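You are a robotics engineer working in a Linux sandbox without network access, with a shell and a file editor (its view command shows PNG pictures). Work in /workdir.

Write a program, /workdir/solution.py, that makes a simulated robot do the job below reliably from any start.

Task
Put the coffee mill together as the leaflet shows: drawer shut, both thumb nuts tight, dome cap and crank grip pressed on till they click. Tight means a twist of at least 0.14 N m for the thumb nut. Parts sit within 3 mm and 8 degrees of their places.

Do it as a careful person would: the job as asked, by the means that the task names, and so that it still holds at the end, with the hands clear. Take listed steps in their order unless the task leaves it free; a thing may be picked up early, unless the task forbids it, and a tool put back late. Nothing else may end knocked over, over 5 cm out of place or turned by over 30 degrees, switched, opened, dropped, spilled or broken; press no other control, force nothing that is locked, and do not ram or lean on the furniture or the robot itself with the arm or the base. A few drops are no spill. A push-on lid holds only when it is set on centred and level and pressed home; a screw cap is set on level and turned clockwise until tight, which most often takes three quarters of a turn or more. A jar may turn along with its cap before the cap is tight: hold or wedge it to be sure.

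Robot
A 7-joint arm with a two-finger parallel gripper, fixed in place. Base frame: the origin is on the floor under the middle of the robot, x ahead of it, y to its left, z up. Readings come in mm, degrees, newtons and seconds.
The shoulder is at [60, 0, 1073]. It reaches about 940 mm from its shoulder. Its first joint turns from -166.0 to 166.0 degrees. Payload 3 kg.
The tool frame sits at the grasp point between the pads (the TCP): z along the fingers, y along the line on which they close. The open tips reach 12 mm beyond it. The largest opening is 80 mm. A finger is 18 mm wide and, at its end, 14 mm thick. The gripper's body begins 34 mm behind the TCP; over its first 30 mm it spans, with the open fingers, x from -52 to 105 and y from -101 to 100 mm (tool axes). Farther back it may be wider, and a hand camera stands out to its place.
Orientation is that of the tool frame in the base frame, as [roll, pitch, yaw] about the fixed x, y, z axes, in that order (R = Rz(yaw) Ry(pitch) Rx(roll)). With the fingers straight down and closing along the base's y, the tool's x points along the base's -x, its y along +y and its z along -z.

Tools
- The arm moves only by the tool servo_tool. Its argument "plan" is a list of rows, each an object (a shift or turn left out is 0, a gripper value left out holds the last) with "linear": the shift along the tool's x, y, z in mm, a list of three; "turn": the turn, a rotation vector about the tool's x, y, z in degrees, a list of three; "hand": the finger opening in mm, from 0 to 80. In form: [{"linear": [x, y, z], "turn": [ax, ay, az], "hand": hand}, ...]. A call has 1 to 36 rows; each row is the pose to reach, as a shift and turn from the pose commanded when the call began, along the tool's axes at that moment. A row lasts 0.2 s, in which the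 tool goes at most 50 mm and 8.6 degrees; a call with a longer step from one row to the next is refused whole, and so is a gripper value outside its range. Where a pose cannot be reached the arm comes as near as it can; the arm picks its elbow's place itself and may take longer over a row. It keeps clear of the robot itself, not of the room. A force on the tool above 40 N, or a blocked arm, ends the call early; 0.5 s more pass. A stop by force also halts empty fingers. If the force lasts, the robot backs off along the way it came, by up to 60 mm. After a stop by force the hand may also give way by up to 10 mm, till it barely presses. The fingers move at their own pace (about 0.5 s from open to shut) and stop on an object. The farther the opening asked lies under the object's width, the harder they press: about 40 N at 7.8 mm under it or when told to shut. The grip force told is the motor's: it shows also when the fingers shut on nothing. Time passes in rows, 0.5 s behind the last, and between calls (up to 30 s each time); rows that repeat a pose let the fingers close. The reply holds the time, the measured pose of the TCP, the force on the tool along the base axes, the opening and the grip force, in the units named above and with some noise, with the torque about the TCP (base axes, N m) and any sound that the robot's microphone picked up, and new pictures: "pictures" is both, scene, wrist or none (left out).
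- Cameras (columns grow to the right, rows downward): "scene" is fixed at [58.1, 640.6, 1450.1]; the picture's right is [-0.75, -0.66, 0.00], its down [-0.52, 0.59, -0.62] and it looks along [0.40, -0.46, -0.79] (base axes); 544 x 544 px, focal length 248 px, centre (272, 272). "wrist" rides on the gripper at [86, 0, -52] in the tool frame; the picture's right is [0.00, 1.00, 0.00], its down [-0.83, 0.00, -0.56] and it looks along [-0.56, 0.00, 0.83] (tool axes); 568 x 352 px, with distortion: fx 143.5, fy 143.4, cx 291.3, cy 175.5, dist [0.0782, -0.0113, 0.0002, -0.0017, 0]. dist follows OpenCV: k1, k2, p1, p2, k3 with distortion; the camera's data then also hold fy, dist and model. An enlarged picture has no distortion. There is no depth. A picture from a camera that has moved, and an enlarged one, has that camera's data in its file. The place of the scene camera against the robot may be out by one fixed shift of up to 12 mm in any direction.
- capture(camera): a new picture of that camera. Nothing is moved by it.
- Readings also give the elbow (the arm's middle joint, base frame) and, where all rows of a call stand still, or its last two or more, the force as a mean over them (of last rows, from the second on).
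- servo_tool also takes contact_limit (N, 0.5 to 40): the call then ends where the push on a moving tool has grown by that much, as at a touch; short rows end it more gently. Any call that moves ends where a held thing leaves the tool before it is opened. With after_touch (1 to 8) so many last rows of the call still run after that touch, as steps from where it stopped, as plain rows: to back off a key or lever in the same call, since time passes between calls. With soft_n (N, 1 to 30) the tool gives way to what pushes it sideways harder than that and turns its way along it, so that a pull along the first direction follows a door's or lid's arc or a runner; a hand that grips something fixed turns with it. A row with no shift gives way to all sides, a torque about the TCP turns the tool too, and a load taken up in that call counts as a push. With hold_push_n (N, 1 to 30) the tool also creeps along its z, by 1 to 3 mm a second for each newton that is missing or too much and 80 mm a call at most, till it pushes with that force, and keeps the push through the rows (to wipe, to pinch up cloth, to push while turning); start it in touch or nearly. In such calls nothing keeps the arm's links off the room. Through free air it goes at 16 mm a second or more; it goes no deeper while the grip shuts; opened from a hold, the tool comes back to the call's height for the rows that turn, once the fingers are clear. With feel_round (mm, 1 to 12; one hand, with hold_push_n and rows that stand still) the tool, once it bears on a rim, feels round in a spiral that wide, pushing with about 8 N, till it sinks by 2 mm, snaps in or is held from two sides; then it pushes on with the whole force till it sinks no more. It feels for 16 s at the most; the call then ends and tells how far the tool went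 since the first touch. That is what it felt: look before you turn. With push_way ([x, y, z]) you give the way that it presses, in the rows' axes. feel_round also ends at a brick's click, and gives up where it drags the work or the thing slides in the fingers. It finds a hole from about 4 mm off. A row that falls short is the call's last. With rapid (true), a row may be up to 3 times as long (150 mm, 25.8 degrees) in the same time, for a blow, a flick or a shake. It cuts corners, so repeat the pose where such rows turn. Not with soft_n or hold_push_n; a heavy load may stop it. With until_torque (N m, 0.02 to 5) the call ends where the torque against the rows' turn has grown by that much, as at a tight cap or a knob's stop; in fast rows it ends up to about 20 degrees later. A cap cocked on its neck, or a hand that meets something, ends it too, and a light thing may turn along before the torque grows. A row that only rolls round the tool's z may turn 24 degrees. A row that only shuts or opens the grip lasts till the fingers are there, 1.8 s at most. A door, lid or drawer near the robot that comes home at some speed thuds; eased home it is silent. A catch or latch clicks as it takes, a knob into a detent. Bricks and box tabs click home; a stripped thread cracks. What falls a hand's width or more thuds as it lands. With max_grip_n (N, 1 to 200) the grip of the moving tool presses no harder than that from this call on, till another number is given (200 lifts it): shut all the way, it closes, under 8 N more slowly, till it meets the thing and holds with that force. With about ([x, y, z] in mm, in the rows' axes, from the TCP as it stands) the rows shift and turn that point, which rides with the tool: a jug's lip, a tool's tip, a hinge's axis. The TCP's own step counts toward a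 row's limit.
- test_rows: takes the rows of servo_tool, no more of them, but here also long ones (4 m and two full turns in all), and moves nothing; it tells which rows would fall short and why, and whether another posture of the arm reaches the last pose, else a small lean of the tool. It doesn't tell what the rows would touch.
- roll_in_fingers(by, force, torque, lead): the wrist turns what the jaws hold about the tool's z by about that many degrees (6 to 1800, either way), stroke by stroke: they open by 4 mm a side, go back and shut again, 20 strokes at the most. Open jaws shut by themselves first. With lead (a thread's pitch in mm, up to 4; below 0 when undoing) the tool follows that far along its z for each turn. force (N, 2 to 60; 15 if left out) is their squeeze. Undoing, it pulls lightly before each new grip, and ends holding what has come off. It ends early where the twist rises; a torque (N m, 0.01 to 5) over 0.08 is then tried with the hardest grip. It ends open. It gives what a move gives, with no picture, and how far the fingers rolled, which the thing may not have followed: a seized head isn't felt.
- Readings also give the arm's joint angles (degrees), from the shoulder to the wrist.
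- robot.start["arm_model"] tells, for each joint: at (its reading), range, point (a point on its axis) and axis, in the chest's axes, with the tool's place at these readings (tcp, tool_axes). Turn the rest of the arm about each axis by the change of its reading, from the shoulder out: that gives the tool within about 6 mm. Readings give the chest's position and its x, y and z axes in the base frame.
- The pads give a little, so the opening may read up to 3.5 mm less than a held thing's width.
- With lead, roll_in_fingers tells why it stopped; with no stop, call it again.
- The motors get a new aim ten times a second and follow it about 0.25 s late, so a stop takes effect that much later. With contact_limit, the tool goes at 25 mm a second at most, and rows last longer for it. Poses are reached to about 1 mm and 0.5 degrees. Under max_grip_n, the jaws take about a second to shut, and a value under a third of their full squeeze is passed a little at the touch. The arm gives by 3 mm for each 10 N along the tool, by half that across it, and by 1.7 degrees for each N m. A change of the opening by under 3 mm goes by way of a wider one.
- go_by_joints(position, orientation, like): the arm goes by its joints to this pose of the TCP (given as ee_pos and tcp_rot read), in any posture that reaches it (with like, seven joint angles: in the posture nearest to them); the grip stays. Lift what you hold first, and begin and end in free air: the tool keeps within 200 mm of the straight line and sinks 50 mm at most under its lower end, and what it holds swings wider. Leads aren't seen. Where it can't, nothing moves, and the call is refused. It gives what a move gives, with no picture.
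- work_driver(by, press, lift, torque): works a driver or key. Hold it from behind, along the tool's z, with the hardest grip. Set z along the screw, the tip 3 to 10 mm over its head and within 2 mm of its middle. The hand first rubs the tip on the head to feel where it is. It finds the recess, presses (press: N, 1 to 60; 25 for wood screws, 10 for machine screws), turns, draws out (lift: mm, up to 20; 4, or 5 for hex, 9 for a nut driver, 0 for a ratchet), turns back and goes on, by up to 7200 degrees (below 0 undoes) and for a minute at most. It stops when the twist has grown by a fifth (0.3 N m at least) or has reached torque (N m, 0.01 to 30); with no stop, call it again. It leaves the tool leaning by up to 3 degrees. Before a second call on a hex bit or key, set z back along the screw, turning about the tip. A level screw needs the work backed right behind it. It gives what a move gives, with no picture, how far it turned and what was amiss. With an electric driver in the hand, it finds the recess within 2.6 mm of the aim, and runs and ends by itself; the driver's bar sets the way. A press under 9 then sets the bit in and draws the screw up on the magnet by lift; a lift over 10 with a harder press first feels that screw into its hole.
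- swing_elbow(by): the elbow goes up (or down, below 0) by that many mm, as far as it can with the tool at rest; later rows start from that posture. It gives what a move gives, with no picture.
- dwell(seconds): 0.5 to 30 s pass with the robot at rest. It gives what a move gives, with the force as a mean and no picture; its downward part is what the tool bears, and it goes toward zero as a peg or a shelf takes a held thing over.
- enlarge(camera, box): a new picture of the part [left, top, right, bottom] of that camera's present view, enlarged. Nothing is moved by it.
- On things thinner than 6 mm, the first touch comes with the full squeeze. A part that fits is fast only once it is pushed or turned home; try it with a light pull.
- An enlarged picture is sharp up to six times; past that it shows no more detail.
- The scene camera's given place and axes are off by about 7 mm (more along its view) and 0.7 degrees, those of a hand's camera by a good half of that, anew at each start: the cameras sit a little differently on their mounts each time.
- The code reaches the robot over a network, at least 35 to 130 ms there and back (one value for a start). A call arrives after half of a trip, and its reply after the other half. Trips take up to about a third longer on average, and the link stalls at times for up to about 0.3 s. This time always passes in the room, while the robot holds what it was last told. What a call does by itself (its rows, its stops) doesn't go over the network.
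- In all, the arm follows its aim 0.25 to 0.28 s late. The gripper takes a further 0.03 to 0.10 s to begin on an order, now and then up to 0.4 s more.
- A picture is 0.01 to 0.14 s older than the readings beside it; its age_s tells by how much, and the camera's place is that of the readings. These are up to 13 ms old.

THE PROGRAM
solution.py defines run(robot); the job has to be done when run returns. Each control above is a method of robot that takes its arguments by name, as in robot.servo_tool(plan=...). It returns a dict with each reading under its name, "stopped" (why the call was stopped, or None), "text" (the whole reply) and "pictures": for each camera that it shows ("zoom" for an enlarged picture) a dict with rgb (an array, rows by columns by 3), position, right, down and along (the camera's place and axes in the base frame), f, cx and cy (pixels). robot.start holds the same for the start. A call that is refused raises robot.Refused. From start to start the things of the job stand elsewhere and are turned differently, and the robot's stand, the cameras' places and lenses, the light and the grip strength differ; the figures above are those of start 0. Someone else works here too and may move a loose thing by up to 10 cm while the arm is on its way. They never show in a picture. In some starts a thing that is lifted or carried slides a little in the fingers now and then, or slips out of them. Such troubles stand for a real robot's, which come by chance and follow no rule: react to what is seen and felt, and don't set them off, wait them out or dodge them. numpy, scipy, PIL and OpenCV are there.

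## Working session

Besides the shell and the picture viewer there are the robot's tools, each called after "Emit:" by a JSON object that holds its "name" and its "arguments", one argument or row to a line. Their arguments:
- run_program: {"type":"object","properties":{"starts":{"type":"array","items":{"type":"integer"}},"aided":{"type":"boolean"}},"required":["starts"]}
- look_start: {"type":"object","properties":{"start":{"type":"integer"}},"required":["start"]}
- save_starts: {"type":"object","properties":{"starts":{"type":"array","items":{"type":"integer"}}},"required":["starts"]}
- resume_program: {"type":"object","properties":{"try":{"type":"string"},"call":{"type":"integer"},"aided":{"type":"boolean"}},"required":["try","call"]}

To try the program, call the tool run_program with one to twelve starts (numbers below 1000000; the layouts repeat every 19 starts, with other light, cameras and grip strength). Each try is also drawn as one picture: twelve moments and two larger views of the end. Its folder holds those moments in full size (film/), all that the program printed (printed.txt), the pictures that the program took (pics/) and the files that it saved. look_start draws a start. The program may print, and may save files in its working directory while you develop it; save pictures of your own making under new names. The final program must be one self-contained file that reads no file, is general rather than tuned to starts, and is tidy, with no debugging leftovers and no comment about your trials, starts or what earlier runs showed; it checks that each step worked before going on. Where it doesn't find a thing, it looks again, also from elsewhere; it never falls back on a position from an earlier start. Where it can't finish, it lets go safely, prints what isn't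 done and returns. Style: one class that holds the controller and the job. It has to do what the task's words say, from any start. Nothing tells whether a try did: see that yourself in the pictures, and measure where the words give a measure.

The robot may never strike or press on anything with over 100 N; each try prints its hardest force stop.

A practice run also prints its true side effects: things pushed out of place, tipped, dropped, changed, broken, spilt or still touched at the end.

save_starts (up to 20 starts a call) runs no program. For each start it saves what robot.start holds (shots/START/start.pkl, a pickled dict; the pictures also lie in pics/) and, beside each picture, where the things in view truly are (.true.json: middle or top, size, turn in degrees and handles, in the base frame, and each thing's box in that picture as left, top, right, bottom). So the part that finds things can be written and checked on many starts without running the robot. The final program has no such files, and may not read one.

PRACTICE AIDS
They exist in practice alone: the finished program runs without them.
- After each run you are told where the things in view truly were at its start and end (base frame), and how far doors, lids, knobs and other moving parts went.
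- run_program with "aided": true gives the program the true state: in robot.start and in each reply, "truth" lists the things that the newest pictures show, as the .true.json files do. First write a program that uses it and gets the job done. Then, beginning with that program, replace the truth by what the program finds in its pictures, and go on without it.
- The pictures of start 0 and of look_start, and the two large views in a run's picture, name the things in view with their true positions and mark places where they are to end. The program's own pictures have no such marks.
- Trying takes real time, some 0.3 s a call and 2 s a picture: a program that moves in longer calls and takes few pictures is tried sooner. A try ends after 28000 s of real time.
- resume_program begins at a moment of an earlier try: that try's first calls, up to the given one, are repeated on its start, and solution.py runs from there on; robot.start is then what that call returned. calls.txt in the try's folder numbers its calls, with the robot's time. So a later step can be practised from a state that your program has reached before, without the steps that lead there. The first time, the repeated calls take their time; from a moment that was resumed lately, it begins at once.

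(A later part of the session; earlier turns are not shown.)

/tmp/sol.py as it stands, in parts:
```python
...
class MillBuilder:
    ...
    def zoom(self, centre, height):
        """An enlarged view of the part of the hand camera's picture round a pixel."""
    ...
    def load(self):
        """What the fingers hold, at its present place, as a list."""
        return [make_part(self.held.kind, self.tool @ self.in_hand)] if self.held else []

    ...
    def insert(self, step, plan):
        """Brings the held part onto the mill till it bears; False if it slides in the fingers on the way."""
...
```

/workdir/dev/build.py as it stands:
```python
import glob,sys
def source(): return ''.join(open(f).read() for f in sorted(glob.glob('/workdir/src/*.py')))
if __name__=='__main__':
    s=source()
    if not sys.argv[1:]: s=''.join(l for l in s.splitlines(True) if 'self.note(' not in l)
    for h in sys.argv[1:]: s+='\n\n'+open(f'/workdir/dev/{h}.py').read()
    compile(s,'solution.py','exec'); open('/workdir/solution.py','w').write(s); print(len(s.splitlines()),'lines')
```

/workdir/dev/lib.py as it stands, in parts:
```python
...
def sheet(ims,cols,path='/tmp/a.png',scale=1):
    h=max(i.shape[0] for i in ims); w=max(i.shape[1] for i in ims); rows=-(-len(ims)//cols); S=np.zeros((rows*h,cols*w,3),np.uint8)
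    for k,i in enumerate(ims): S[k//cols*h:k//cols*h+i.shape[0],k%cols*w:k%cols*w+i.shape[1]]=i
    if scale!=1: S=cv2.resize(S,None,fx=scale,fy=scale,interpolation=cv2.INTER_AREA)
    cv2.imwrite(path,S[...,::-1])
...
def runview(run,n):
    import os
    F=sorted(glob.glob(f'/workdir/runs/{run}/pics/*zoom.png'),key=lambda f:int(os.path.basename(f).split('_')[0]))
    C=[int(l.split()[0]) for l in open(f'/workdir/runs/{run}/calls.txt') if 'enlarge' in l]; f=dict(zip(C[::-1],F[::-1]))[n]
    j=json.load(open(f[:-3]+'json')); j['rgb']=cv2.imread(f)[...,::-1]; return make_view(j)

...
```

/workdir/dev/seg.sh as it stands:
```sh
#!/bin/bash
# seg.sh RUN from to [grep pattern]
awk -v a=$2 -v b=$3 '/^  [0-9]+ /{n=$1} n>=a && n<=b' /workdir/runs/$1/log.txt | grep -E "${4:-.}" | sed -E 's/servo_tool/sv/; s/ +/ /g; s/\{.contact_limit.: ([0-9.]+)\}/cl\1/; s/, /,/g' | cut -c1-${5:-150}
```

View /workdir/runs/041_start579/film.png

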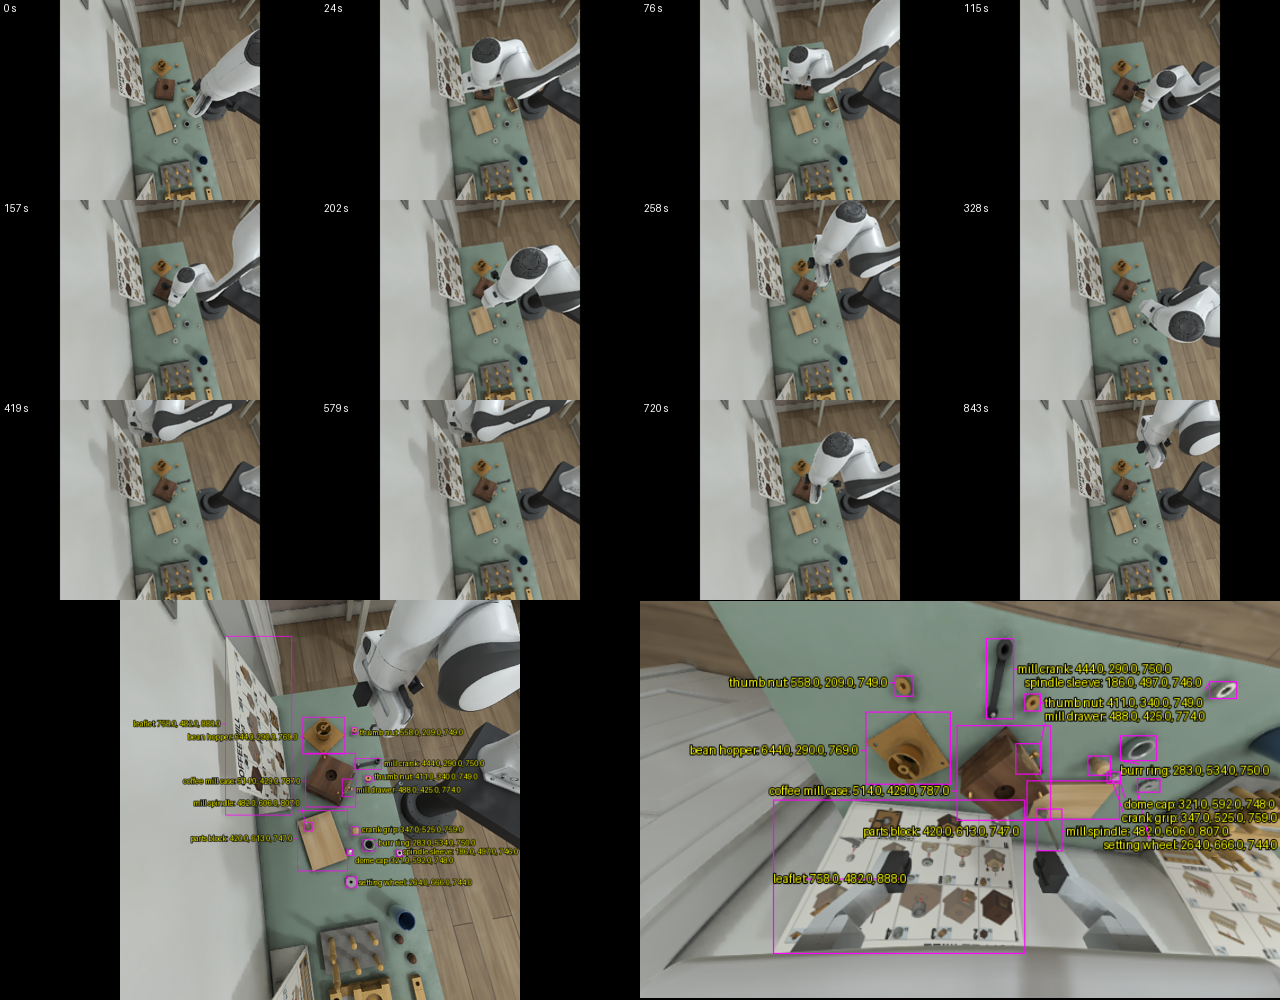

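View /workdir/runs/041_start578/film.png

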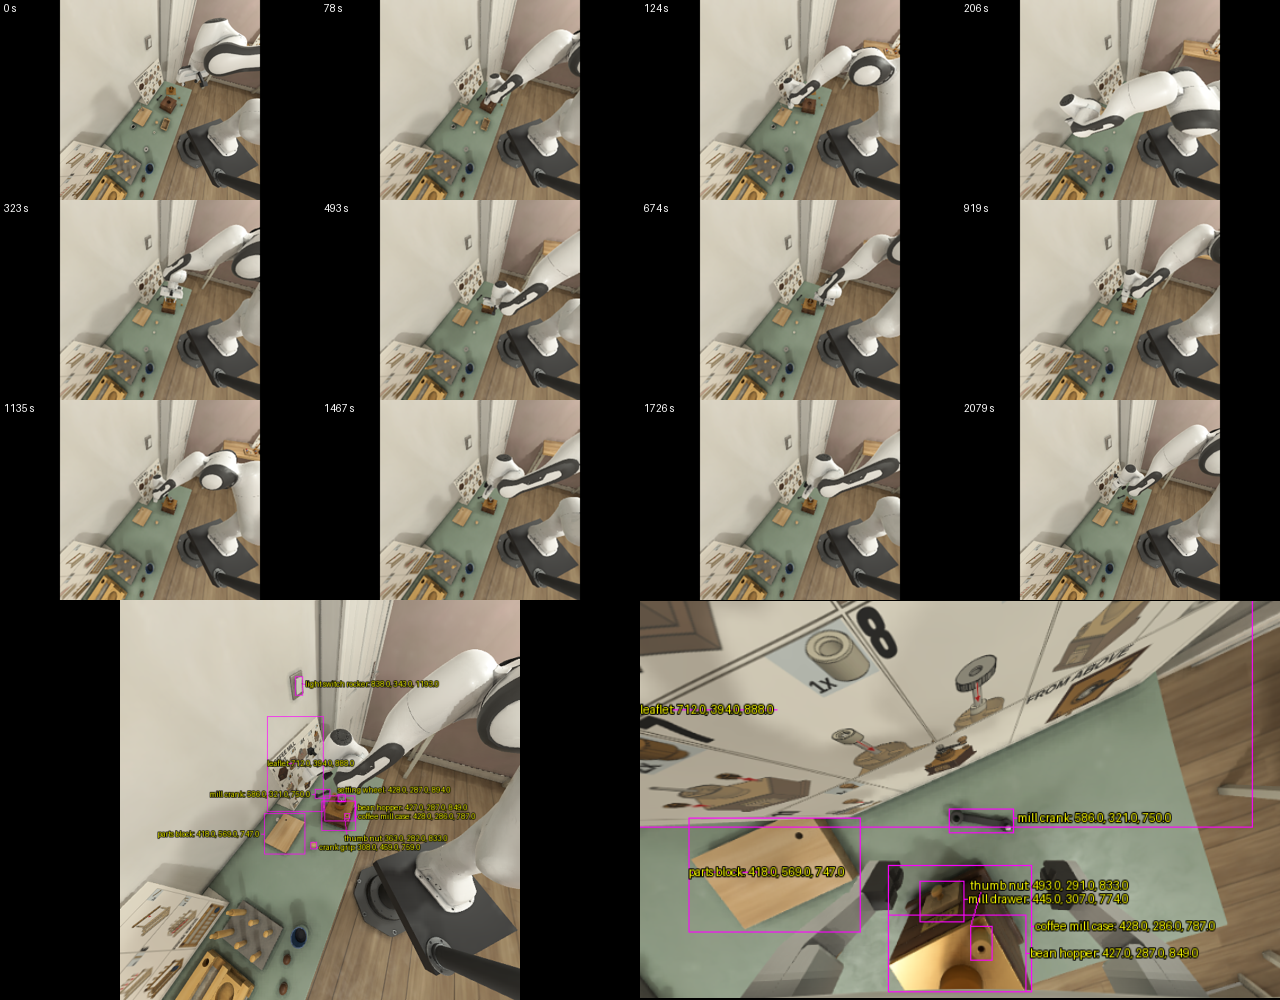

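View /workdir/runs/041_start573/film.png

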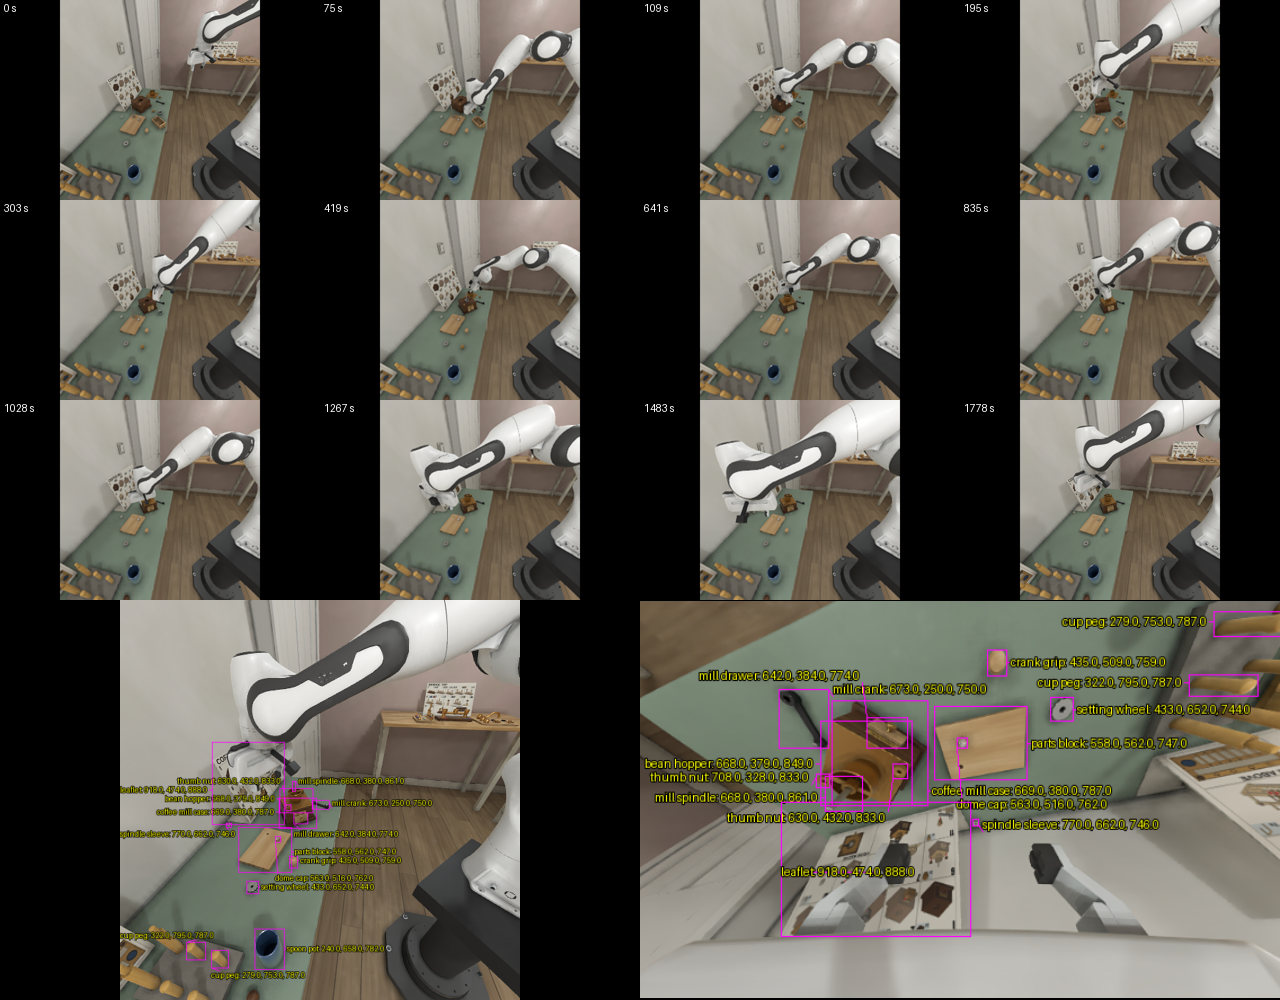

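```bash
cd /workdir && cat dev/h_a.py; cat src/g_hand.py; cat dev/lib.py | head -74
```

```text
def run(robot):
    watch(); b=MillBuilder(Proxy(robot)); ds=MillBuilder.do_step; ts=MillBuilder.take_stock
    def do_step(b,step):
        save_state(b,step.kind)
        try: return ds(b,step)
        except Exception as e: note('TROUBLE',b.robot.n,step.kind,repr(e),' < '.join(f.name for f in traceback.extract_tb(e.__traceback__)[:1:-1])); raise
    def take_stock(b,views):
        ts(b,views); note('STOCK',b.robot.n,*[f'{p.kind[:3]} {p.score:.2f}'+(f'/t{tilt(p.frame):.0f}' if tilt(p.frame)>5 else '') for p in b.parts if not p.step],'MISSING' if b.missing() else '',*b.missing())
        if len(b.shunned)+len(b.missing()) or any(tilt(p.frame)>45 for p in b.parts):
            pickle.dump([{**{k:x for k,x in vars(v).items() if k!='tones'},'rgb':cv2.imencode('.png',v.rgb)[1],'cover':[(o.kind,o.frame) for o in v.cover]} for v in views],open(f'views_{b.robot.n}.pkl','wb')); save_state(b,'stock')
    MillBuilder.do_step=do_step; MillBuilder.take_stock=take_stock
    try: b.build()
    except Exception as e: note(traceback.format_exc()); print(repr(e))
    b.robot.capture(camera='wrist'); note('END',[(TN[t['name']],t['centre'],t['yaw'],t['tilt']) for t in b.robot.truth if t['name'] in TN])
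# ---------------------------------------------------------------- the hand

DOWN = pose(turn=(0, 180, 0))


def hand_pose(position, heading, lean=0):
    """Fingers down with the camera looking along the heading; a lean tips the fingers that way."""
    return pose(position, (0, 0, heading)) @ pose(turn=(0, -lean, 0)) @ DOWN


def heading_of(tools):
    """How far tools are turned about the upright, whatever their lean."""
    axes = tools @ DOWN
    return np.degrees(np.arctan2(axes[..., 1, 0] - axes[..., 0, 1], axes[..., 0, 0] + axes[..., 1, 1]))


# Boxes in the tool's frame as x, y and z spans, with the gap that each is to keep.
FINGER_BOXES = [(-9.5, 9.5, 0, 14, -8, 12, 1.5), (-10, 10, 0, 21, -17, -8, 2), (-11, 11, 8, 27, -37, -17, 2)]
BODY_BOXES = [(-21, 21, -102, 102, -55, -34, 3), (-30, 30, -102, 102, -100, -55, 3), (-53, -20, -20, 20, -90, -44, 3),
              (76, 106, -16, 16, -82, -50, 6), (20, 90, -8, 8, -110, -68, 4), (-48, 48, -130, 108, -155, -100, 6),
              (-60, 60, -60, 60, -290, -155, 8)]
CORNERS = lattice((-1, 1), (-1, 1), (-1, 1))
UPPER_ARM, FOREARM, FOREARM_SET, WRIST_OFFSET, HAND_LENGTH = 326.6, 392.8, np.radians(12.1), 88, 207
ARM_LENGTH, ARM_RADIUS = 713, 72


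@cache
def hand_boxes(opening):
    """Middles, half sizes and gaps of the hand's boxes; the two finger tips come first."""
    rows = np.array([row for row in FINGER_BOXES for _ in range(2)] + BODY_BOXES, float)
    middles, halves = (rows[:, 1:6:2] + rows[:, :6:2]) / 2, (rows[:, 1:6:2] - rows[:, :6:2]) / 2
    middles[:6, 1] = (middles[:6, 1] + opening / 2) * ([1, -1] * 3)
    return middles, halves, rows[:, 6]


def box_distances(points, middles, halves):
    """For each box, the distance of the nearest point."""
    outside = np.maximum(np.abs(np.ascontiguousarray(points.T) - middles[..., None]) - halves[..., None], 0)
    return np.sqrt(np.einsum("bkn,bkn->bn", outside, outside).min(1, initial=1e4))


def tip_depth(pitch):
    """How far under the grasp point the finger tips end when the hand is pitched."""
    return 12 * np.cos(np.radians(pitch)) + 9.5 * abs(np.sin(np.radians(pitch)))


@cache
def holds_on(kind, fine):
    """Tool poses, in a part's frame, that grip it across its width; the fine set has shallow and off-centre ones."""
    spots = [(*revolve(offset, 0, np.radians(spin))[:2], spin)
             for spin in range(0, 360, 5 if fine else 15) for offset in ((0, -4, 4) if fine else (0,))]
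    if kind == "drawer":
        spots = [(0, -31, 90), (0, -31, -90)]
    if kind == "case":
        spots = [(*revolve(39.7, 0, np.radians(side))[:2], side + spin)
                 for side in range(0, 360, 90) for spin in (-90, 90)]
    floors = [floor + rise for floor in HOLDS[kind][1] for rise in ((0, 2.5) if fine and kind != "cap" else (0,))]
    return np.array([hand_pose((x, y, floor + max(3, tip_depth(pitch))), spin, pitch)
                     for (x, y, spin), floor, pitch in product(spots, floors, range(-180, 180, 6))])


def grasps(part, fine):
    """Tool poses from which the part can be gripped as it lies, with the tips clear of its support."""
    tools = part.frame @ pose(turn=bearing(part.frame[2, :3]) * part.body.round * UP) @ holds_on(part.kind, fine)
    tools = tools[(tools[:, 2, 2] < -0.65) & (np.abs(tools[:, 2, 1]) < 0.45)]
    middles, halves, _ = hand_boxes(HOLDS[part.kind][0] + 12)
    tips = (middles[:2, None] + CORNERS * halves[0]).reshape(-1, 3) @ tools[:, 2, :3].T + tools[:, 2, 3]
    rises = np.maximum(0, cloud_of([part])[:, 2].min() + 1 - tips.min(0))
    tools[:, 2, 3] += rises
    return tools[rises < 9]


def gap_round(body, frame, obstacles):
    """The distance from the box round a body to the nearest obstacle."""
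    local = apply(inverse(frame), obstacles)
    return box_distances(local, body.middle[None], (body.high - body.low) / 2)[0]


def in_drawer_way(points):
    """Which points, given in the case's frame, lie where the drawer has to pass."""
    return (np.abs(points - (0, -125, 60)) < (34, 62, 45)).all(1)


import glob,pickle,sys,json,time
sys.path.insert(0,'/workdir/dev')
import build; open("/tmp/sol.py","w").write(build.source()); exec(compile(build.source(),"/tmp/sol.py","exec"))
np.set_printoptions(precision=2,suppress=True,linewidth=200)
NAMES={'coffee mill case':'case','burr ring':'ring','mill spindle':'spindle','bean hopper':'hopper','spindle sleeve':'sleeve','setting wheel':'wheel','mill crank':'crank','mill drawer':'drawer','thumb nut':'nut','dome cap':'cap','crank grip':'grip','parts block':'block'}
def sheet(ims,cols,path='/tmp/a.png',scale=1):
    h=max(i.shape[0] for i in ims); w=max(i.shape[1] for i in ims); rows=-(-len(ims)//cols); S=np.zeros((rows*h,cols*w,3),np.uint8)
    for k,i in enumerate(ims): S[k//cols*h:k//cols*h+i.shape[0],k%cols*w:k%cols*w+i.shape[1]]=i
    if scale!=1: S=cv2.resize(S,None,fx=scale,fy=scale,interpolation=cv2.INTER_AREA)
    cv2.imwrite(path,S[...,::-1])
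def toolof(r): return pose(r['ee_pos'],Rotation.from_euler('xyz',r['tcp_rot'],degrees=True).as_rotvec(degrees=True))
def survey(s):
    D=pickle.load(open(sorted(glob.glob(f'/workdir/runs/*_start{s}/survey.pkl'))[-1],'rb')); V=[]
    for e in D['log']:
        v=make_view(e['pic']); v.rep=e['rep']; v.station=e['station']; v.opening=v.rep['opening']; V.append(v)
    return V,D['truth'],D['start']
def truepart(t):
    k=NAMES[t['name']]; T=pose(t['centre'][:2]+[t['foot_top_z'][0]],[0,0,t['yaw']])
    if k=='crank': T=T@pose((-37.5,0,0))
    p=make_part(k,T); p.truth=t; return p
def trueparts(T):
    out=[]
    for t in T:
        if t['name'] in NAMES and not any(p.truth['name']==t['name'] and norm(np.subtract(p.truth['centre'],t['centre']))<6 for p in out): out.append(truepart(t))
    return out
def draw(v,parts,sc=1,others=()):
    im=cv2.resize(v.rgb,None,fx=sc,fy=sc,interpolation=cv2.INTER_CUBIC)
    for p in parts:
        if not shows(v,middle_of(p),p.body.radius): continue
        for u in (project(v,edges_in_sight(v,p,others)[0])+.5)*sc-.5: cv2.circle(im,(int(u[0]*16),int(u[1]*16)),8,(255,0,255),-1,cv2.LINE_8,4)
    return im
def calibrated(s):
    V,T,st=survey(s); c,L=pickle.load(open('/workdir/dev/cal.pkl','rb'))[s]
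    for v in V: v.frame=v.told@c
    return V,[make_part(k,f) for k,f in L],st
def crops(V,p,n=8,size=150,mm=None,over=True,others=()):
    out=[]
    for v in V:
        u=project(v,middle_of(p))
        if shows(v,middle_of(p),0):
            h=(mm or 1.5*p.body.radius)*pixels_per_mm(v,middle_of(p)); k=size/2/h; M=np.array([[k,0,size/2-k*u[0]],[0,k,size/2-k*u[1]]]); im=cv2.warpAffine(v.rgb,M,(size,size),flags=cv2.INTER_CUBIC)
            if over:
                for q in project(v,edges_in_sight(v,p,others)[0])*k+M[:,2]:
                    if 0<=q.min() and q.max()<size-1: im[int(q[1]+.5),int(q[0]+.5)]=(255,0,255)
            out.append(im[::-1,::-1])
    return (out+[np.zeros((size,size,3),np.uint8)]*n)[:n]
def pixels_per_mm(view, point): return view.focal / max((point - view.frame[:3, 3]) @ view.frame[:3, 2], 1)

def runview(run,n):
    import os
    F=sorted(glob.glob(f'/workdir/runs/{run}/pics/*zoom.png'),key=lambda f:int(os.path.basename(f).split('_')[0]))
    C=[int(l.split()[0]) for l in open(f'/workdir/runs/{run}/calls.txt') if 'enlarge' in l]; f=dict(zip(C[::-1],F[::-1]))[n]
    j=json.load(open(f[:-3]+'json')); j['rgb']=cv2.imread(f)[...,::-1]; return make_view(j)

def looks(run):
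    out={}
    with open(f'/workdir/runs/{run}/looks.pkl','rb') as f:
        while True:
            try: d=pickle.load(f)
            except EOFError: return out
            v=Record(**d['view']); v.rgb=cv2.imdecode(v.rgb,1); v.cover=[make_part(*c) for c in v.cover]; d['view']=v; d['others']=[make_part(*c) for c in d.get('others',[])]; out[d['n']]=Record(**d)

def fk(am,q):
    P=np.array(am['point']+[am['tcp']])+[0,0,1073]; A=np.array(am['axis']); R=np.array(am['tool_axes']).T
    for i in range(7):
        r=Rotation.from_rotvec(unit(A[i])*(q[i]-am['at'][i]),degrees=True).as_matrix(); P[i:]=(P[i:]-P[i])@r.T+P[i]; A[i:]=A[i:]@r.T; R=r@R
    return P,A,pose(P[7],Rotation.from_matrix(R).as_rotvec(degrees=True))

def runviews(run,n):
    out=[]
    for d in pickle.load(open(f'/workdir/runs/{run}/views_{n}.pkl','rb')):
        v=Record(**d); v.rgb=cv2.imdecode(v.rgb,1); v.cover=[make_part(*c) for c in v.cover]
        v.tones=tones_of(v.rgb); out.append(v)
    return out
```

```bash
cd /workdir && cat > dev/cl.py <<'E'
import sys,glob,os,json,numpy as np
run=sys.argv[1]; t0,t1=float(sys.argv[2]),float(sys.argv[3])
F=sorted(glob.glob(f'/workdir/runs/{run}/pics/*zoom.json'),key=lambda f:int(os.path.basename(f).split('_')[0]))
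L=[l.split() for l in open(f'/workdir/runs/{run}/calls.txt')]
C=[int(l[0]) for l in L if l[3]=='enlarge']; M=dict(zip(C[::-1],F[::-1])); out=[]; last=None
for l in L:
    if t0<=float(l[1])<=t1:
        if l[3]=='enlarge':
            if last!='enlarge': out.append(f'\n{l[0]}@{l[1]} E{np.round(json.load(open(M[int(l[0])]))["position"]).astype(int).tolist()}')
        else: out.append(f'{l[3][:2]}{l[1]}'+' '.join(l[4:]))
    last=l[3]
print(*out)
E
python3 dev/cl.py 041_start573 880 1040; echo; python3 dev/cl.py 041_start578 1040 1500 | tail -32;  python3 dev/cl.py 041_start579 160 300
```

```text
se880.9 se882.3 se883.5 se884.9 
665@884.9 E[544, 438, 901] se886.2 se887.6 se889.0 se890.3 se891.7 
672@891.8 E[544, 440, 901] se893.1 se894.5 se895.9 se897.2 se898.6 
679@898.7 E[544, 439, 901] se900.0 se901.2 se902.5 se903.9 se905.3 
686@905.4 E[544, 439, 900] se906.7 se908.0 se909.4 se910.8 se912.2 
693@912.2 E[544, 440, 900] se913.6 se914.9 se916.3 se918.1 se919.5 
700@919.5 E[544, 438, 899] se920.8 se922.2 se923.6 se925.0 se926.3 
707@926.4 E[545, 440, 900] se927.7 se928.9 se930.3 se931.6 se933.0 
714@933.1 E[544, 440, 900] se934.4 se935.8 se937.1 se938.9 se940.3 
721@940.4 E[544, 438, 899] se941.7 se943.0 se944.4 se945.8 se947.1 
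728@947.2 E[544, 441, 900] se948.5 se949.8 se951.2 se952.6 se954.0 
735@954.0 E[544, 440, 900] se955.3 se956.7 se958.0 se959.4 se960.8 
742@960.9 E[545, 440, 900] se962.1 se963.5 se964.9 se966.2 se967.6 
749@967.7 E[544, 440, 899] se968.9 se970.1 se971.5 se972.8 se974.2 
756@974.3 E[543, 441, 898] se975.5 se976.9 se979.0 se981.0 se982.3 
763@982.4 E[544, 441, 899] se983.7 se985.1 se986.4 se987.8 se989.2 
770@989.3 E[545, 441, 899] se990.5 se991.9 se993.3 se994.6 se996.0 
777@996.1 E[544, 441, 898] se997.4 se998.7 se1000.1 se1001.5 se1002.9 
784@1002.9 E[544, 442, 897] se1004.3 se1005.6 se1007.8 se1009.9 se1011.3 
791@1011.4 E[544, 440, 898] se1012.6 se1014.0 se1015.4 se1017.2 se1018.5 
798@1018.6 E[545, 442, 898] se1019.9 se1021.3 se1022.7 se1024.0 se1025.4 
805@1025.5 E[544, 442, 898] se1026.8 se1028.2 se1029.5 se1031.3 se1032.7 
812@1032.8 E[544, 441, 897] se1034.1 se1035.5 se1036.8 se1038.2 se1039.6 
819@1039.6 E[544, 443, 896]

851@1185.1 E[354, 250, 1029] se1216.3 se1221.6 se1223.4 se1224.6 se1227.0 se1228.2 se1229.7 se1230.8 se1236.6 
866@1236.7 E[561, -4, 1028] se1240.8 
871@1240.9 E[691, 85, 1040] se1245.2 
876@1245.3 E[644, 285, 1042] se1248.3 
882@1248.5 E[400, 518, 1040] se1252.9 
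889@1253.0 E[504, 300, 1027] se1256.3 
895@1256.4 E[215, 363, 1039] se1260.6 
901@1260.8 E[237, 473, 1028] se1263.6 se1264.6 
908@1264.7 E[415, 346, 1041] se1268.4 
913@1268.5 E[375, 159, 1012] se1298.2 se1303.2 se1305.0 se1306.2 se1308.6 se1309.8 se1311.3 se1317.8 
927@1317.9 E[517, 175, 1035] se1322.0 
932@1322.1 E[614, 222, 1049] se1326.4 
938@1326.5 E[615, 395, 1048] se1329.6 se1330.6 
945@1330.7 E[385, 636, 1048] se1335.1 se1336.2 
953@1336.3 E[434, 415, 1034] se1339.7 se1340.8 
960@1340.8 E[137, 520, 1047] se1345.2 
967@1345.4 E[216, 653, 1034] se1348.2 se1349.2 
975@1349.3 E[401, 506, 1047] se1353.4 
981@1353.5 E[314, 331, 1017] se1382.4 se1388.1 se1390.7 se1391.9 se1394.3 se1395.6 se1397.2 se1398.3 se1404.3 
996@1404.4 E[547, 89, 1042] se1408.5 se1409.6 
1002@1409.7 E[666, 155, 1040] se1413.9 
1008@1414.0 E[650, 351, 1041] se1417.2 
1015@1417.3 E[411, 588, 1043] se1421.7 
1022@1421.8 E[486, 361, 1028] se1423.8 se1426.6 
1030@1426.7 E[186, 443, 1056] se1431.0 se1432.1 
1037@1432.2 E[237, 574, 1027] se1434.0 se1436.0 se1437.0 
1046@1437.2 E[418, 439, 1047] se1438.8 se1442.0 
1053@1442.1 E[355, 248, 1027] se1467.2 se1472.5 se1474.3 se1475.5 se1477.9 se1479.2 se1480.6 se1486.3 
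1067@1486.4 E[558, -6, 1026] se1490.5 
1072@1490.6 E[690, 86, 1041] se1494.8 
1077@1494.9 E[646, 286, 1040] se1498.0 se1499.0 
1084@1499.1 E[400, 518, 1040]
se160.3 se162.7 se164.3 se165.5 se171.3 se172.4 
116@172.5 E[350, 400, 920] se174.5 se175.7 se180.7 se182.1 
122@182.2 E[346, 510, 856] se183.2 se186.8 
125@186.9 E[347, 508, 820] se188.0 se189.4 se191.3 
129@191.4 E[347, 508, 844] se193.7 se195.6 se197.2 se199.5 se201.1 se202.4 se206.9 
137@207.0 E[618, 154, 1044] se210.9 se211.8 
143@211.9 E[740, 225, 1038] se215.8 
148@215.8 E[716, 421, 1038] se218.8 sw219.9 
156@219.9 E[481, 656, 1037] se224.0 se225.0 
164@225.0 E[554, 429, 1012] se226.5 se229.2 
172@229.3 E[251, 513, 1057] se233.3 se234.3 
179@234.3 E[306, 646, 1023] se235.8 se237.9 
187@238.1 E[486, 505, 1049] se239.4 se242.8 
194@242.9 E[425, 319, 1026] se258.2 se260.5 se262.3 
203@262.3 E[217, 476, 845] se263.7 se265.7 se267.1 
207@267.2 E[197, 534, 843] se268.6 se271.6 se272.9 
211@273.0 E[266, 448, 846] se274.4 se276.4 se277.8 
215@277.9 E[328, 460, 844] se279.3 se281.3 se282.8 
219@282.9 E[366, 504, 845] se295.0 se297.6 se298.8
```

```bash
cd /workdir && echo "ATTEMPTS=3" > dev/h_few.py && python3 dev/build.py h_log h_a h_few && python3 dev/cl.py 041_start573 1085 1200 | head -30
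```

```text
1991 lines
se1088.7 se1089.9 se1091.2 
867@1091.3 E[545, 444, 897] se1092.8 se1094.2 dw1095.2 dw1096.3 dw1097.3 dw1098.4 dw1099.5 dw1100.5 se1105.9 se1107.7 se1109.1 
880@1109.2 E[544, 445, 895] se1110.5 se1111.8 dw1112.9 dw1114.0 dw1115.0 dw1116.1 dw1117.2 dw1118.2 se1124.8 se1126.9 se1128.3 
893@1128.3 E[544, 444, 895] se1129.6 se1131.0 dw1132.0 dw1133.1 dw1134.2 dw1135.2 dw1136.3 dw1137.3 se1139.9 se1141.1 se1142.1 
906@1142.2 E[544, 444, 896] se1143.5 se1144.9 dw1146.0 dw1147.0 dw1148.1 dw1149.2 dw1150.2 dw1151.3 se1154.2 se1155.6 se1156.5 se1158.3 se1159.9 se1161.1 
922@1161.2 E[543, 444, 1012] se1164.0 se1170.6 sw1171.9 se1173.7 se1175.3 
929@1175.3 E[708, 638, 888] se1176.4 se1180.0 
932@1180.0 E[710, 635, 856] se1181.1 se1182.5 se1183.8 se1185.2 se1187.6 se1189.2 se1191.0 se1192.0 se1197.5 se1198.5 
943@1198.6 E[708, 122, 1025]
```

Emit:
{"name": "run_program", "arguments": {
  "starts": [578,573,579],
  "aided": true
}}

```text
start 578: the program ran to its end; ended at 223 s after 218 calls; force stops 1, the hardest at 40 N; side effects: none; picture: runs/042_start578/film.png
truly, at the start (base frame, mm): coffee mill case middle [446.0, 292.0, 787.0], turned 129.0 degrees; burr ring middle [340.0, 665.0, 750.0], turned -85.0 degrees; mill spindle middle [478.0, 552.0, 807.0], turned -44.0 degrees; bean hopper middle [632.0, 180.0, 769.0], turned -22.0 degrees; spindle sleeve middle [237.0, 502.0, 746.0], turned -74.0 degrees; setting wheel middle [140.0, 594.0, 744.0], turned 68.0 degrees; mill crank middle [583.0, 344.0, 750.0], turned -53.0 degrees; mill drawer middle [275.0, 385.0, 758.0], turned 49.0 degrees; thumb nut middle [501.0, 136.0, 749.0], turned -126.0 degrees; thumb nut middle [408.0, 153.0, 749.0], turned 93.0 degrees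; crank grip middle [308.0, 459.0, 759.0], turned -122.0 degrees
truly, at the end (base frame, mm): coffee mill case middle [447.0, 291.0, 787.0], turned 129.0 degrees; burr ring middle [340.0, 665.0, 750.0], turned -85.0 degrees; mill spindle middle [478.0, 552.0, 807.0], turned -44.0 degrees; bean hopper middle [632.0, 180.0, 769.0], turned -22.0 degrees; spindle sleeve middle [237.0, 502.0, 746.0], turned -74.0 degrees; setting wheel middle [140.0, 594.0, 744.0], turned 68.0 degrees; mill crank middle [583.0, 344.0, 750.0], turned -53.0 degrees; mill drawer middle [275.0, 385.0, 758.0], turned 49.0 degrees; thumb nut middle [501.0, 136.0, 749.0], turned -126.0 degrees; thumb nut middle [408.0, 153.0, 749.0], turned 93.0 degrees; crank grip middle [308.0, 459.0, 759.0], turned -122.0 degrees; leaflet middle [712.0, 394.0, 888.0], turned -45.0 degrees; parts block middle [418.0, 569.0, 747.0], turned -44.0 degrees
truly, parts that move: light switch rocker turns from -7 (shut) to 7 (open) degrees: 7 at the start, 7 to 7 on the way, 7 at the end
Fitting the drawer: the case met something.
Fitting the drawer: the mill is not to be seen.
Fitting the drawer: the mill is not to be seen.
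Stopped: 3 attempts failed. Not done: drawer, burr ring, spindle, hopper, thumb nut, thumb nut, sleeve, setting wheel, crank, dome cap, crank grip.

start 573: the program ran to its end; ended at 1648 s after 1282 calls; force stops 0; side effects: none; picture: runs/042_start573/film.png
truly, at the start (base frame, mm): coffee mill case middle [712.0, 430.0, 787.0], turned 110.0 degrees; burr ring middle [543.0, 332.0, 750.0], turned -82.0 degrees; mill spindle middle [616.0, 538.0, 807.0], turned -51.0 degrees; bean hopper middle [839.0, 244.0, 769.0], turned -139.0 degrees; spindle sleeve middle [678.0, 620.0, 746.0], turned 82.0 degrees; setting wheel middle [433.0, 652.0, 744.0], turned -170.0 degrees; mill crank middle [673.0, 250.0, 750.0], turned 27.0 degrees; mill drawer middle [450.0, 398.0, 758.0], turned -82.0 degrees; thumb nut middle [745.0, 207.0, 749.0], turned 55.0 degrees; thumb nut middle [591.0, 369.0, 749.0], turned 131.0 degrees; dome cap middle [563.0, 515.0, 762.0], turned 75.0 degrees; crank grip middle [435.0, 509.0, 759.0], turned -127.0 degrees
truly, at the end (base frame, mm): coffee mill case middle [653.0, 387.0, 787.0], turned -35.0 degrees; burr ring middle [653.0, 387.0, 818.0], turned -87.0 degrees; mill spindle middle [653.0, 386.0, 862.0], turned -69.0 degrees; bean hopper middle [653.0, 386.0, 849.0], turned 145.0 degrees; setting wheel middle [654.0, 385.0, 895.0], turned 138.0 degrees; mill crank middle [685.0, 363.0, 906.0], turned -36.0 degrees; mill drawer middle [638.0, 364.0, 774.0], turned -35.0 degrees; thumb nut middle [589.0, 376.0, 833.0], turned 58.0 degrees; thumb nut middle [717.0, 398.0, 833.0], turned 105.0 degrees; dome cap middle [655.0, 384.0, 924.0], turned 54.0 degrees; crank grip middle [716.0, 341.0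, 919.0], turned -136.0 degrees; parts block middle [557.0, 562.0, 747.0], turned -51.0 degrees; leaflet middle [918.0, 474.0, 888.0], turned -44.0 degrees
truly, parts that move: light switch rocker turns from -7 (shut) to 7 (open) degrees: 7 at the start, 7 to 7 on the way, 7 at the end
Fitting the hopper: the hopper left the fingers.
Fitting the setting wheel: the setting wheel left the fingers.
Fitting the crank grip: the crank grip is not where it was.
The coffee mill is put together.

start 579: the program ran to its end; ended at 1370 s after 1097 calls; force stops 0; side effects: none; picture: runs/042_start579/film.png
truly, at the start (base frame, mm): coffee mill case middle [516.0, 429.0, 787.0], turned -61.0 degrees; burr ring middle [264.0, 534.0, 750.0], turned 137.0 degrees; mill spindle middle [482.0, 606.0, 807.0], turned -35.0 degrees; bean hopper middle [644.0, 290.0, 769.0], turned 81.0 degrees; spindle sleeve middle [186.0, 497.0, 746.0], turned 96.0 degrees; setting wheel middle [264.0, 666.0, 744.0], turned 135.0 degrees; mill crank middle [444.0, 290.0, 750.0], turned 49.0 degrees; mill drawer middle [306.0, 407.0, 758.0], turned -123.0 degrees; thumb nut middle [558.0, 209.0, 749.0], turned -50.0 degrees; thumb nut middle [411.0, 340.0, 749.0], turned 173.0 degrees; dome cap middle [321.0, 592.0, 748.0], turned 82.0 degrees; crank grip middle [347.0, 525.0, 759.0], turned -66.0 degrees; parts block middle [420.0, 613.0, 747.0], turned -35.0 degrees; spoon pot middle [99.0, 658.0, 782.0], turned -45.0 degrees; cup peg middle [138.0, 753.0, 787.0], turned -45.0 degrees
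truly, at the end (base frame, mm): coffee mill case middle [514.0, 425.0, 787.0], turned -104.0 degrees; burr ring middle [513.0, 426.0, 818.0], turned 110.0 degrees; mill spindle middle [513.0, 424.0, 861.0], turned -51.0 degrees; bean hopper middle [513.0, 424.0, 849.0], turned 76.0 degrees; setting wheel middle [513.0, 423.0, 895.0], turned 107.0 degrees; mill crank middle [505.0, 386.0, 906.0], turned -101.0 degrees; mill drawer middle [487.0, 432.0, 774.0], turned -104.0 degrees; thumb nut middle [547.0, 370.0, 833.0], turned -57.0 degrees; thumb nut middle [480.0, 481.0, 833.0], turned 122.0 degrees; dome cap middle [512.0, 423.0, 925.0], turned 52.0 degrees; crank grip middle [498.0, 348.0, 919.0], turned -93.0 degrees; parts block middle [420.0, 613.0, 747.0], turned -35.0 degrees; leaflet middle [758.0, 482.0, 888.0], turned -45.0 degrees
The coffee mill is put together.
```

```bash
cd /workdir && cp dev/solution_041.py solution.py; sh dev/seg.sh 042_start578 55 160 . 190 | head -70; sed -n 189,260p src/m2_seeing.py
```

```text
 58 sv 13 38.70 [415.9,290.9,988.8] F [0.3,0.0,-0.9] M 0.00 o 80.10 q 40 -12 -1 149 0 33 0 
STOCK 64 cas 0.47 hop 0.70 blo 0.65 dra 0.55 cra 0.52 spi 0.48 gri 0.60 whe 0.50 rin 0.54 nut 0.66 nut 0.63 sle 0.52 cap 0.48 
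STATE 64 drawer
 65 sv 3 71.00 [416.0,290.9,988.9] F [-0.4,-0.8,-0.4] M -0.03 o 53.80 q 40 -12 -1 149 0 33 0 
 66 sv 3 72.20 [471.3,258.7,990.0] F [-0.5,0.1,-0.6] M 0.00 o 53.80 q 37 -4 -4 137 0 48 -6 
 67 sv 5 73.80 [471.8,258.7,865.7] F [-0.3,0.1,-0.5] M -0.01 o 53.80 q 36 11 -4 140 1 29 -7 
 track 68 case 1 True 0.49 [-0.23 0.62 -0.3 ] [-0. -0. 0.04]
 69 sv 2 75.20 [470.7,261.7,863.2] F [0.1,0.6,0.1] M 0.02 o 53.80 q 36 11 -3 140 1 28 -7 
 70 sv 15 cl4 78.80 [468.9,263.5,821.0] F [-0.3,-0.2,0.4] M 0.01 o 53.80 q 36 17 -3 140 2 23 -7 
 track 71 case 1 True 0.47 [ 0.36 0.21 -0.14] [ 0. -0. 0.4]
 72 sv 2 80.10 [470.7,262.0,822.5] F [0.2,-0.3,-0.6] M -0.03 o 53.80 q 35 17 -2 140 2 23 -8 
 73 sv 3 81.50 [471.0,261.5,822.5] F [0.8,-2.2,-1.1] M 0.04 o 40.20 q 35 17 -2 140 2 23 -8 
 74 sv 4 83.00 [470.0,261.5,826.2] F [-0.9,0.3,-8.8] M -0.05 o 40.60 q 36 17 -3 140 1 24 -7 
 75 sv 34 84.30 [471.2,262.1,832.4] F [0.2,0.8,-1.3] M 0.00 o 22.50 q 35 16 -2 140 1 24 -8 row 4: the force on the tool passed its limit at 40 N (the readings are from after the stop); the c
TROUBLE 75 drawer RuntimeError('the case met something') require < site_case < put_on
 76 sv 35 cl8 85.70 [471.2,262.2,832.4] F [0.3,0.3,0.2] M -0.02 o 22.50 q 35 16 -2 140 2 24 -8 row 4: TOUCH; the commanded pose now lies on the row's line,as far along as the tool got 
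 77 sv 3 87.10 [471.3,262.2,832.3] F [-0.1,-0.2,-0.1] M -0.01 o 48.50 q 35 16 -2 140 2 24 -8 
 78 sv 7 89.20 [471.7,260.9,880.8] F [0.3,-0.3,-0.3] M -0.03 o 48.50 q 35 9 -3 140 1 31 -7 
 79 sv 3 90.60 [471.7,260.9,880.8] F [-0.6,-0.6,0.2] M 0.02 o 56.20 q 35 9 -3 140 1 31 -7 
 80 sv 9 cl15 93.00 [472.7,261.8,911.7] F [0.5,-0.4,0.1] M -0.01 o 56.20 q 35 5 -2 139 0 36 -7 
 81 sv 3 94.40 [472.7,261.8,911.7] F [-0.5,-0.1,-1.0] M -0.02 o 79.90 q 35 5 -2 139 0 36 -7 
 82 sv 3 95.80 [471.6,262.5,989.5] F [0.3,-0.3,-0.8] M 0.00 o 79.90 q 35 -4 -2 136 0 47 -7 
 83 sv 7 97.80 [631.8,103.5,993.7] F [-0.1,0.3,-0.5] M 0.01 o 79.90 q 22 11 -12 117 3 52 -2 
 84 sv 2 98.80 [631.6,106.4,990.7] F [0.2,-0.1,0.1] M -0.02 o 79.90 q 22 11 -12 117 3 52 -2 
 89 sv 15 103.00 [638.2,227.4,987.3] F [-0.3,0.4,0.3] M -0.01 o 79.90 q 22 18 2 108 -13 56 -80 
 90 sv 2 104.00 [638.3,227.3,991.3] F [0.2,-0.7,-0.6] M 0.02 o 79.90 q 22 17 2 108 -13 56 -80 
 91 sv 2 105.10 [638.8,226.1,971.4] F [-0.1,0.1,-0.8] M 0.04 o 79.90 q 24 19 -1 109 -12 54 -81 
 97 sv 15 109.40 [583.2,312.5,971.4] F [0.7,0.8,0.2] M 0.00 o 79.90 q 13 14 18 120 -7 38 -175 
 104 sv 9 112.70 [368.6,525.1,971.9] F [-0.1,0.5,0.2] M 0.00 o 79.90 q 29 15 32 120 -13 38 -171 
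 111 sv 15 117.20 [421.0,416.5,969.9] F [-1.0,0.5,0.0] M 0.00 o 79.90 q 30 8 19 125 -3 48 -87 
 112 sv 2 118.30 [419.4,417.5,960.6] F [-0.8,1.1,-0.9] M 0.00 o 79.90 q 30 9 19 125 -4 46 -87 
 119 sv 2 120.20 [420.1,417.0,990.0] F [-0.7,-0.4,0.0] M 0.03 o 79.90 q 30 6 20 124 -3 50 -88 
 120 sv 10 122.90 [207.1,516.1,990.4] F [-0.5,0.3,0.7] M -0.01 o 79.90 q 47 10 28 118 -5 64 4 
 126 sv 15 127.30 [314.2,536.2,991.3] F [0.3,0.0,0.8] M 0.01 o 79.90 q 53 13 12 114 -3 53 92 
 127 sv 2 128.30 [312.7,535.1,972.3] F [-0.2,0.1,-0.3] M 0.02 o 79.90 q 53 14 12 116 -4 50 92 
 134 sv 2 130.20 [313.0,535.7,980.3] F [-0.1,0.6,0.3] M -0.01 o 79.90 q 53 14 12 115 -3 52 92 
 135 sv 7 132.20 [470.7,384.6,981.1] F [-0.1,0.7,-0.7] M 0.00 o 79.90 q 37 9 4 122 12 50 80 
 136 sv 2 133.30 [470.1,382.5,981.3] F [0.2,0.6,0.8] M 0.01 o 79.90 q 37 8 4 122 12 50 80 
 142 sv 2 135.10 [468.8,382.9,991.0] F [0.5,1.5,0.0] M 0.01 o 79.90 q 37 8 4 122 12 52 80 
 143 sv 13 138.30 [426.1,309.9,990.9] F [-0.8,-0.3,0.0] M 0.03 o 79.90 q 38 -9 3 145 1 34 -1 
 track 149 case 49 False 0.21 [0. 0. 0.] [0. 0. 0.]
 150 sv 3 154.90 [426.2,309.9,990.9] F [-0.7,-0.4,-0.6] M 0.04 o 79.90 q 37 -9 3 145 1 34 0 
 151 sv 9 cl15 157.40 [426.1,310.5,1021.2] F [0.3,0.1,0.9] M 0.03 o 79.90 q 37 -12 3 143 1 39 0 
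 152 sv 3 158.60 [426.1,310.5,1021.1] F [0.9,0.1,-0.4] M 0.01 o 79.90 q 37 -12 3 143 1 39 0 
 153 sv 10 161.40 [642.2,24.4,1020.9] F [0.6,0.7,1.4] M 0.01 o 79.90 q 18 9 -16 115 3 56 -22 
 154 sv 2 162.40 [638.8,29.0,1021.7] F [0.7,0.0,-0.3] M -0.02 o 79.90 q 18 8 -16 116 2 56 -22 
 155 sv 3 163.60 [636.7,28.5,949.4] F [0.2,0.2,0.4] M -0.02 o 79.90 q 21 14 -18 120 6 47 -24 
 160 sv 15 167.90 [645.1,151.7,951.2] F [1.0,-0.6,0.0] M -0.01 o 79.90 q 20 16 -4 117 -12 44 -99 
    def track_mill(self, views=None):
        """Follows the mill's small moves; False if it is plainly not about where it was."""
        mark = self.mill_mark()
        views, others = views or [self.look_at(cloud_of([mark]))], self.others(mark)
        if sum(len(edges_in_sight(view, mark, others)[0]) for view in views) < 60:
            return True
        seen = make_part(mark.kind, mark.frame, (5, 5, 0.1, 0.02, 0.02, 3))
        found = track(seen, views, others) and seen.score > SURE * (mark.kind == "hopper")
        if found:
            self.shift_mill(seen.frame)
        return found

    def find_mill(self, views):
        """Searches the table for a mill that has been moved."""
        mark = self.mill_mark()
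        found = search(mark.kind, self.space(views, (mark.frame - self.table.frame)[2, 3]), views, [], self.tone)
        require(found and found.score > LIKELY and tilt(found.frame) < 8, "the mill is not to be seen")
        half_turned = mark.kind == "hopper" and found.frame[:3, 0] @ mark.frame[:3, 0] < 0
        self.shift_mill(moved(found.frame, turn=180 * half_turned * UP))

    def load(self):
        """What the fingers hold, at its present place, as a list."""
        return [make_part(self.held.kind, self.tool @ self.in_hand)] if self.held else []

    def check_hold(self):
        """Measures how the held part sits between the fingers; tells whether it still sits as before.

        It is taken to have slid only where that fits the view clearly better, and a wide swing counts as unlikely."""
        kind, span = self.held.kind, np.arange(-12, 12.1, 0.6)
        spins = [pose(turn=yaw * UP) for yaw in (range(-15, 16, 3) if kind in ("crank", "hopper") else [0])]
        view = self.look_at(cloud_of([make_part(kind, self.tool @ self.in_hand @ spin) for spin in spins]))
        view.cover.pop()
        for thing in [view, *view.cover]:
            thing.frame = inverse(self.tool) @ thing.frame
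        kept = make_part(kind, self.in_hand, (0.1, 0.5, 0.05, 0.5, 0.05, 1))
        guesses = [max((make_part(kind, pose(turn=(0, pitch, 0)) @ self.in_hand @ spin,
                                  FREE if len(spins) > 1 else (2, 0.5, 2, 1, give, 1))
                        for pitch, spin in product(pitches, spins)),
                       key=lambda part: slide(part, [view], [], lattice(span, [0], span)))
                   for pitches, give in (([0], 0.1), (range(-24, 25, 4), 8))]
        for part in [kept] + guesses:
            fit([(part, [view])], (1.2, 0.8, 0.5, 0.3, 0.2)[part is kept:])
            part.score = edge_score(part, [view], []) * (1 - (turn_between(self.in_hand, part.frame)[1] / 60) ** 2)
        slid = max(guesses, key=lambda part: part.score)
        best = slid if slid.score > 1.15 * kept.score + 0.03 else kept
        self.note("hyp", kept.score, slid.score, middle_of(slid) - middle_of(kept), turn_between(kept.frame, slid.frame))
        self.in_hand, self.held.frame, self.held.score = best.frame, self.tool @ best.frame, best.score
        return best is kept
```

```bash
cd /workdir && export OMP_NUM_THREADS=1 OPENBLAS_NUM_THREADS=1 && python3 - <<'E'
import sys; sys.path.insert(0,'dev')
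from lib import *
ims=[runview('041_start573',n).rgb[::-1,::-1] for n in (929,932)]+[runview('041_start579',n).rgb[::-1,::-1] for n in (122,203,207,211,215,219)]
print(ims[0].shape)
sheet(ims,3,scale=.7)
E
python3 dev/cl.py 041_start578 930 1130 | cut -c1-200
```

```text
(351, 568, 3)
se930.6 
677@930.7 E[548, 359, 896] se932.1 se933.5 dw934.6 dw935.7 dw936.8 dw937.9 dw939.0 dw940.1 se943.5 se945.3 se946.3 
690@946.4 E[548, 358, 896] se947.8 se949.2 dw950.3 dw951.4 dw952.5 dw953.7 dw954.8 dw955.9 se966.8 se968.6 se970.2 
703@970.3 E[548, 356, 896] se971.7 se973.1 dw974.3 dw975.4 dw976.5 dw977.6 dw978.7 dw979.9 se982.8 se984.2 se985.2 se987.0 se988.6 se989.9 
719@990.0 E[550, 356, 1010] se992.2 se993.2 se999.2 sw1000.9 go1002.5 se1003.9 se1009.0 se1011.2 
729@1011.3 E[324, 529, 839] se1012.4 se1016.1 
732@1016.1 E[327, 523, 799] se1017.3 se1018.7 se1020.7 
736@1020.8 E[328, 526, 824] se1023.5 se1026.3 
739@1026.5 E[516, 270, 1023] se1030.4 
742@1030.5 E[521, 271, 987] se1032.1 se1039.7 se1041.1 se1043.2 se1044.8 se1045.8 se1047.0 
751@1047.1 E[513, 271, 1011] se1048.9 se1052.0 se1053.8 
756@1053.9 E[208, 540, 847] se1055.0 se1058.6 
759@1058.8 E[206, 540, 806] se1059.9 se1061.3 se1063.3 
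763@1063.5 E[207, 539, 831] se1066.0 se1069.9 
766@1070.0 E[444, 204, 1030] se1073.8 
769@1074.0 E[442, 203, 996] se1075.7 se1081.7 se1083.1 se1085.1 se1086.6 se1087.6 
777@1087.7 E[442, 202, 1012] se1119.2 se1121.3 se1123.1 
782@1123.2 E[537, 285, 852] se1124.5 se1128.1
```

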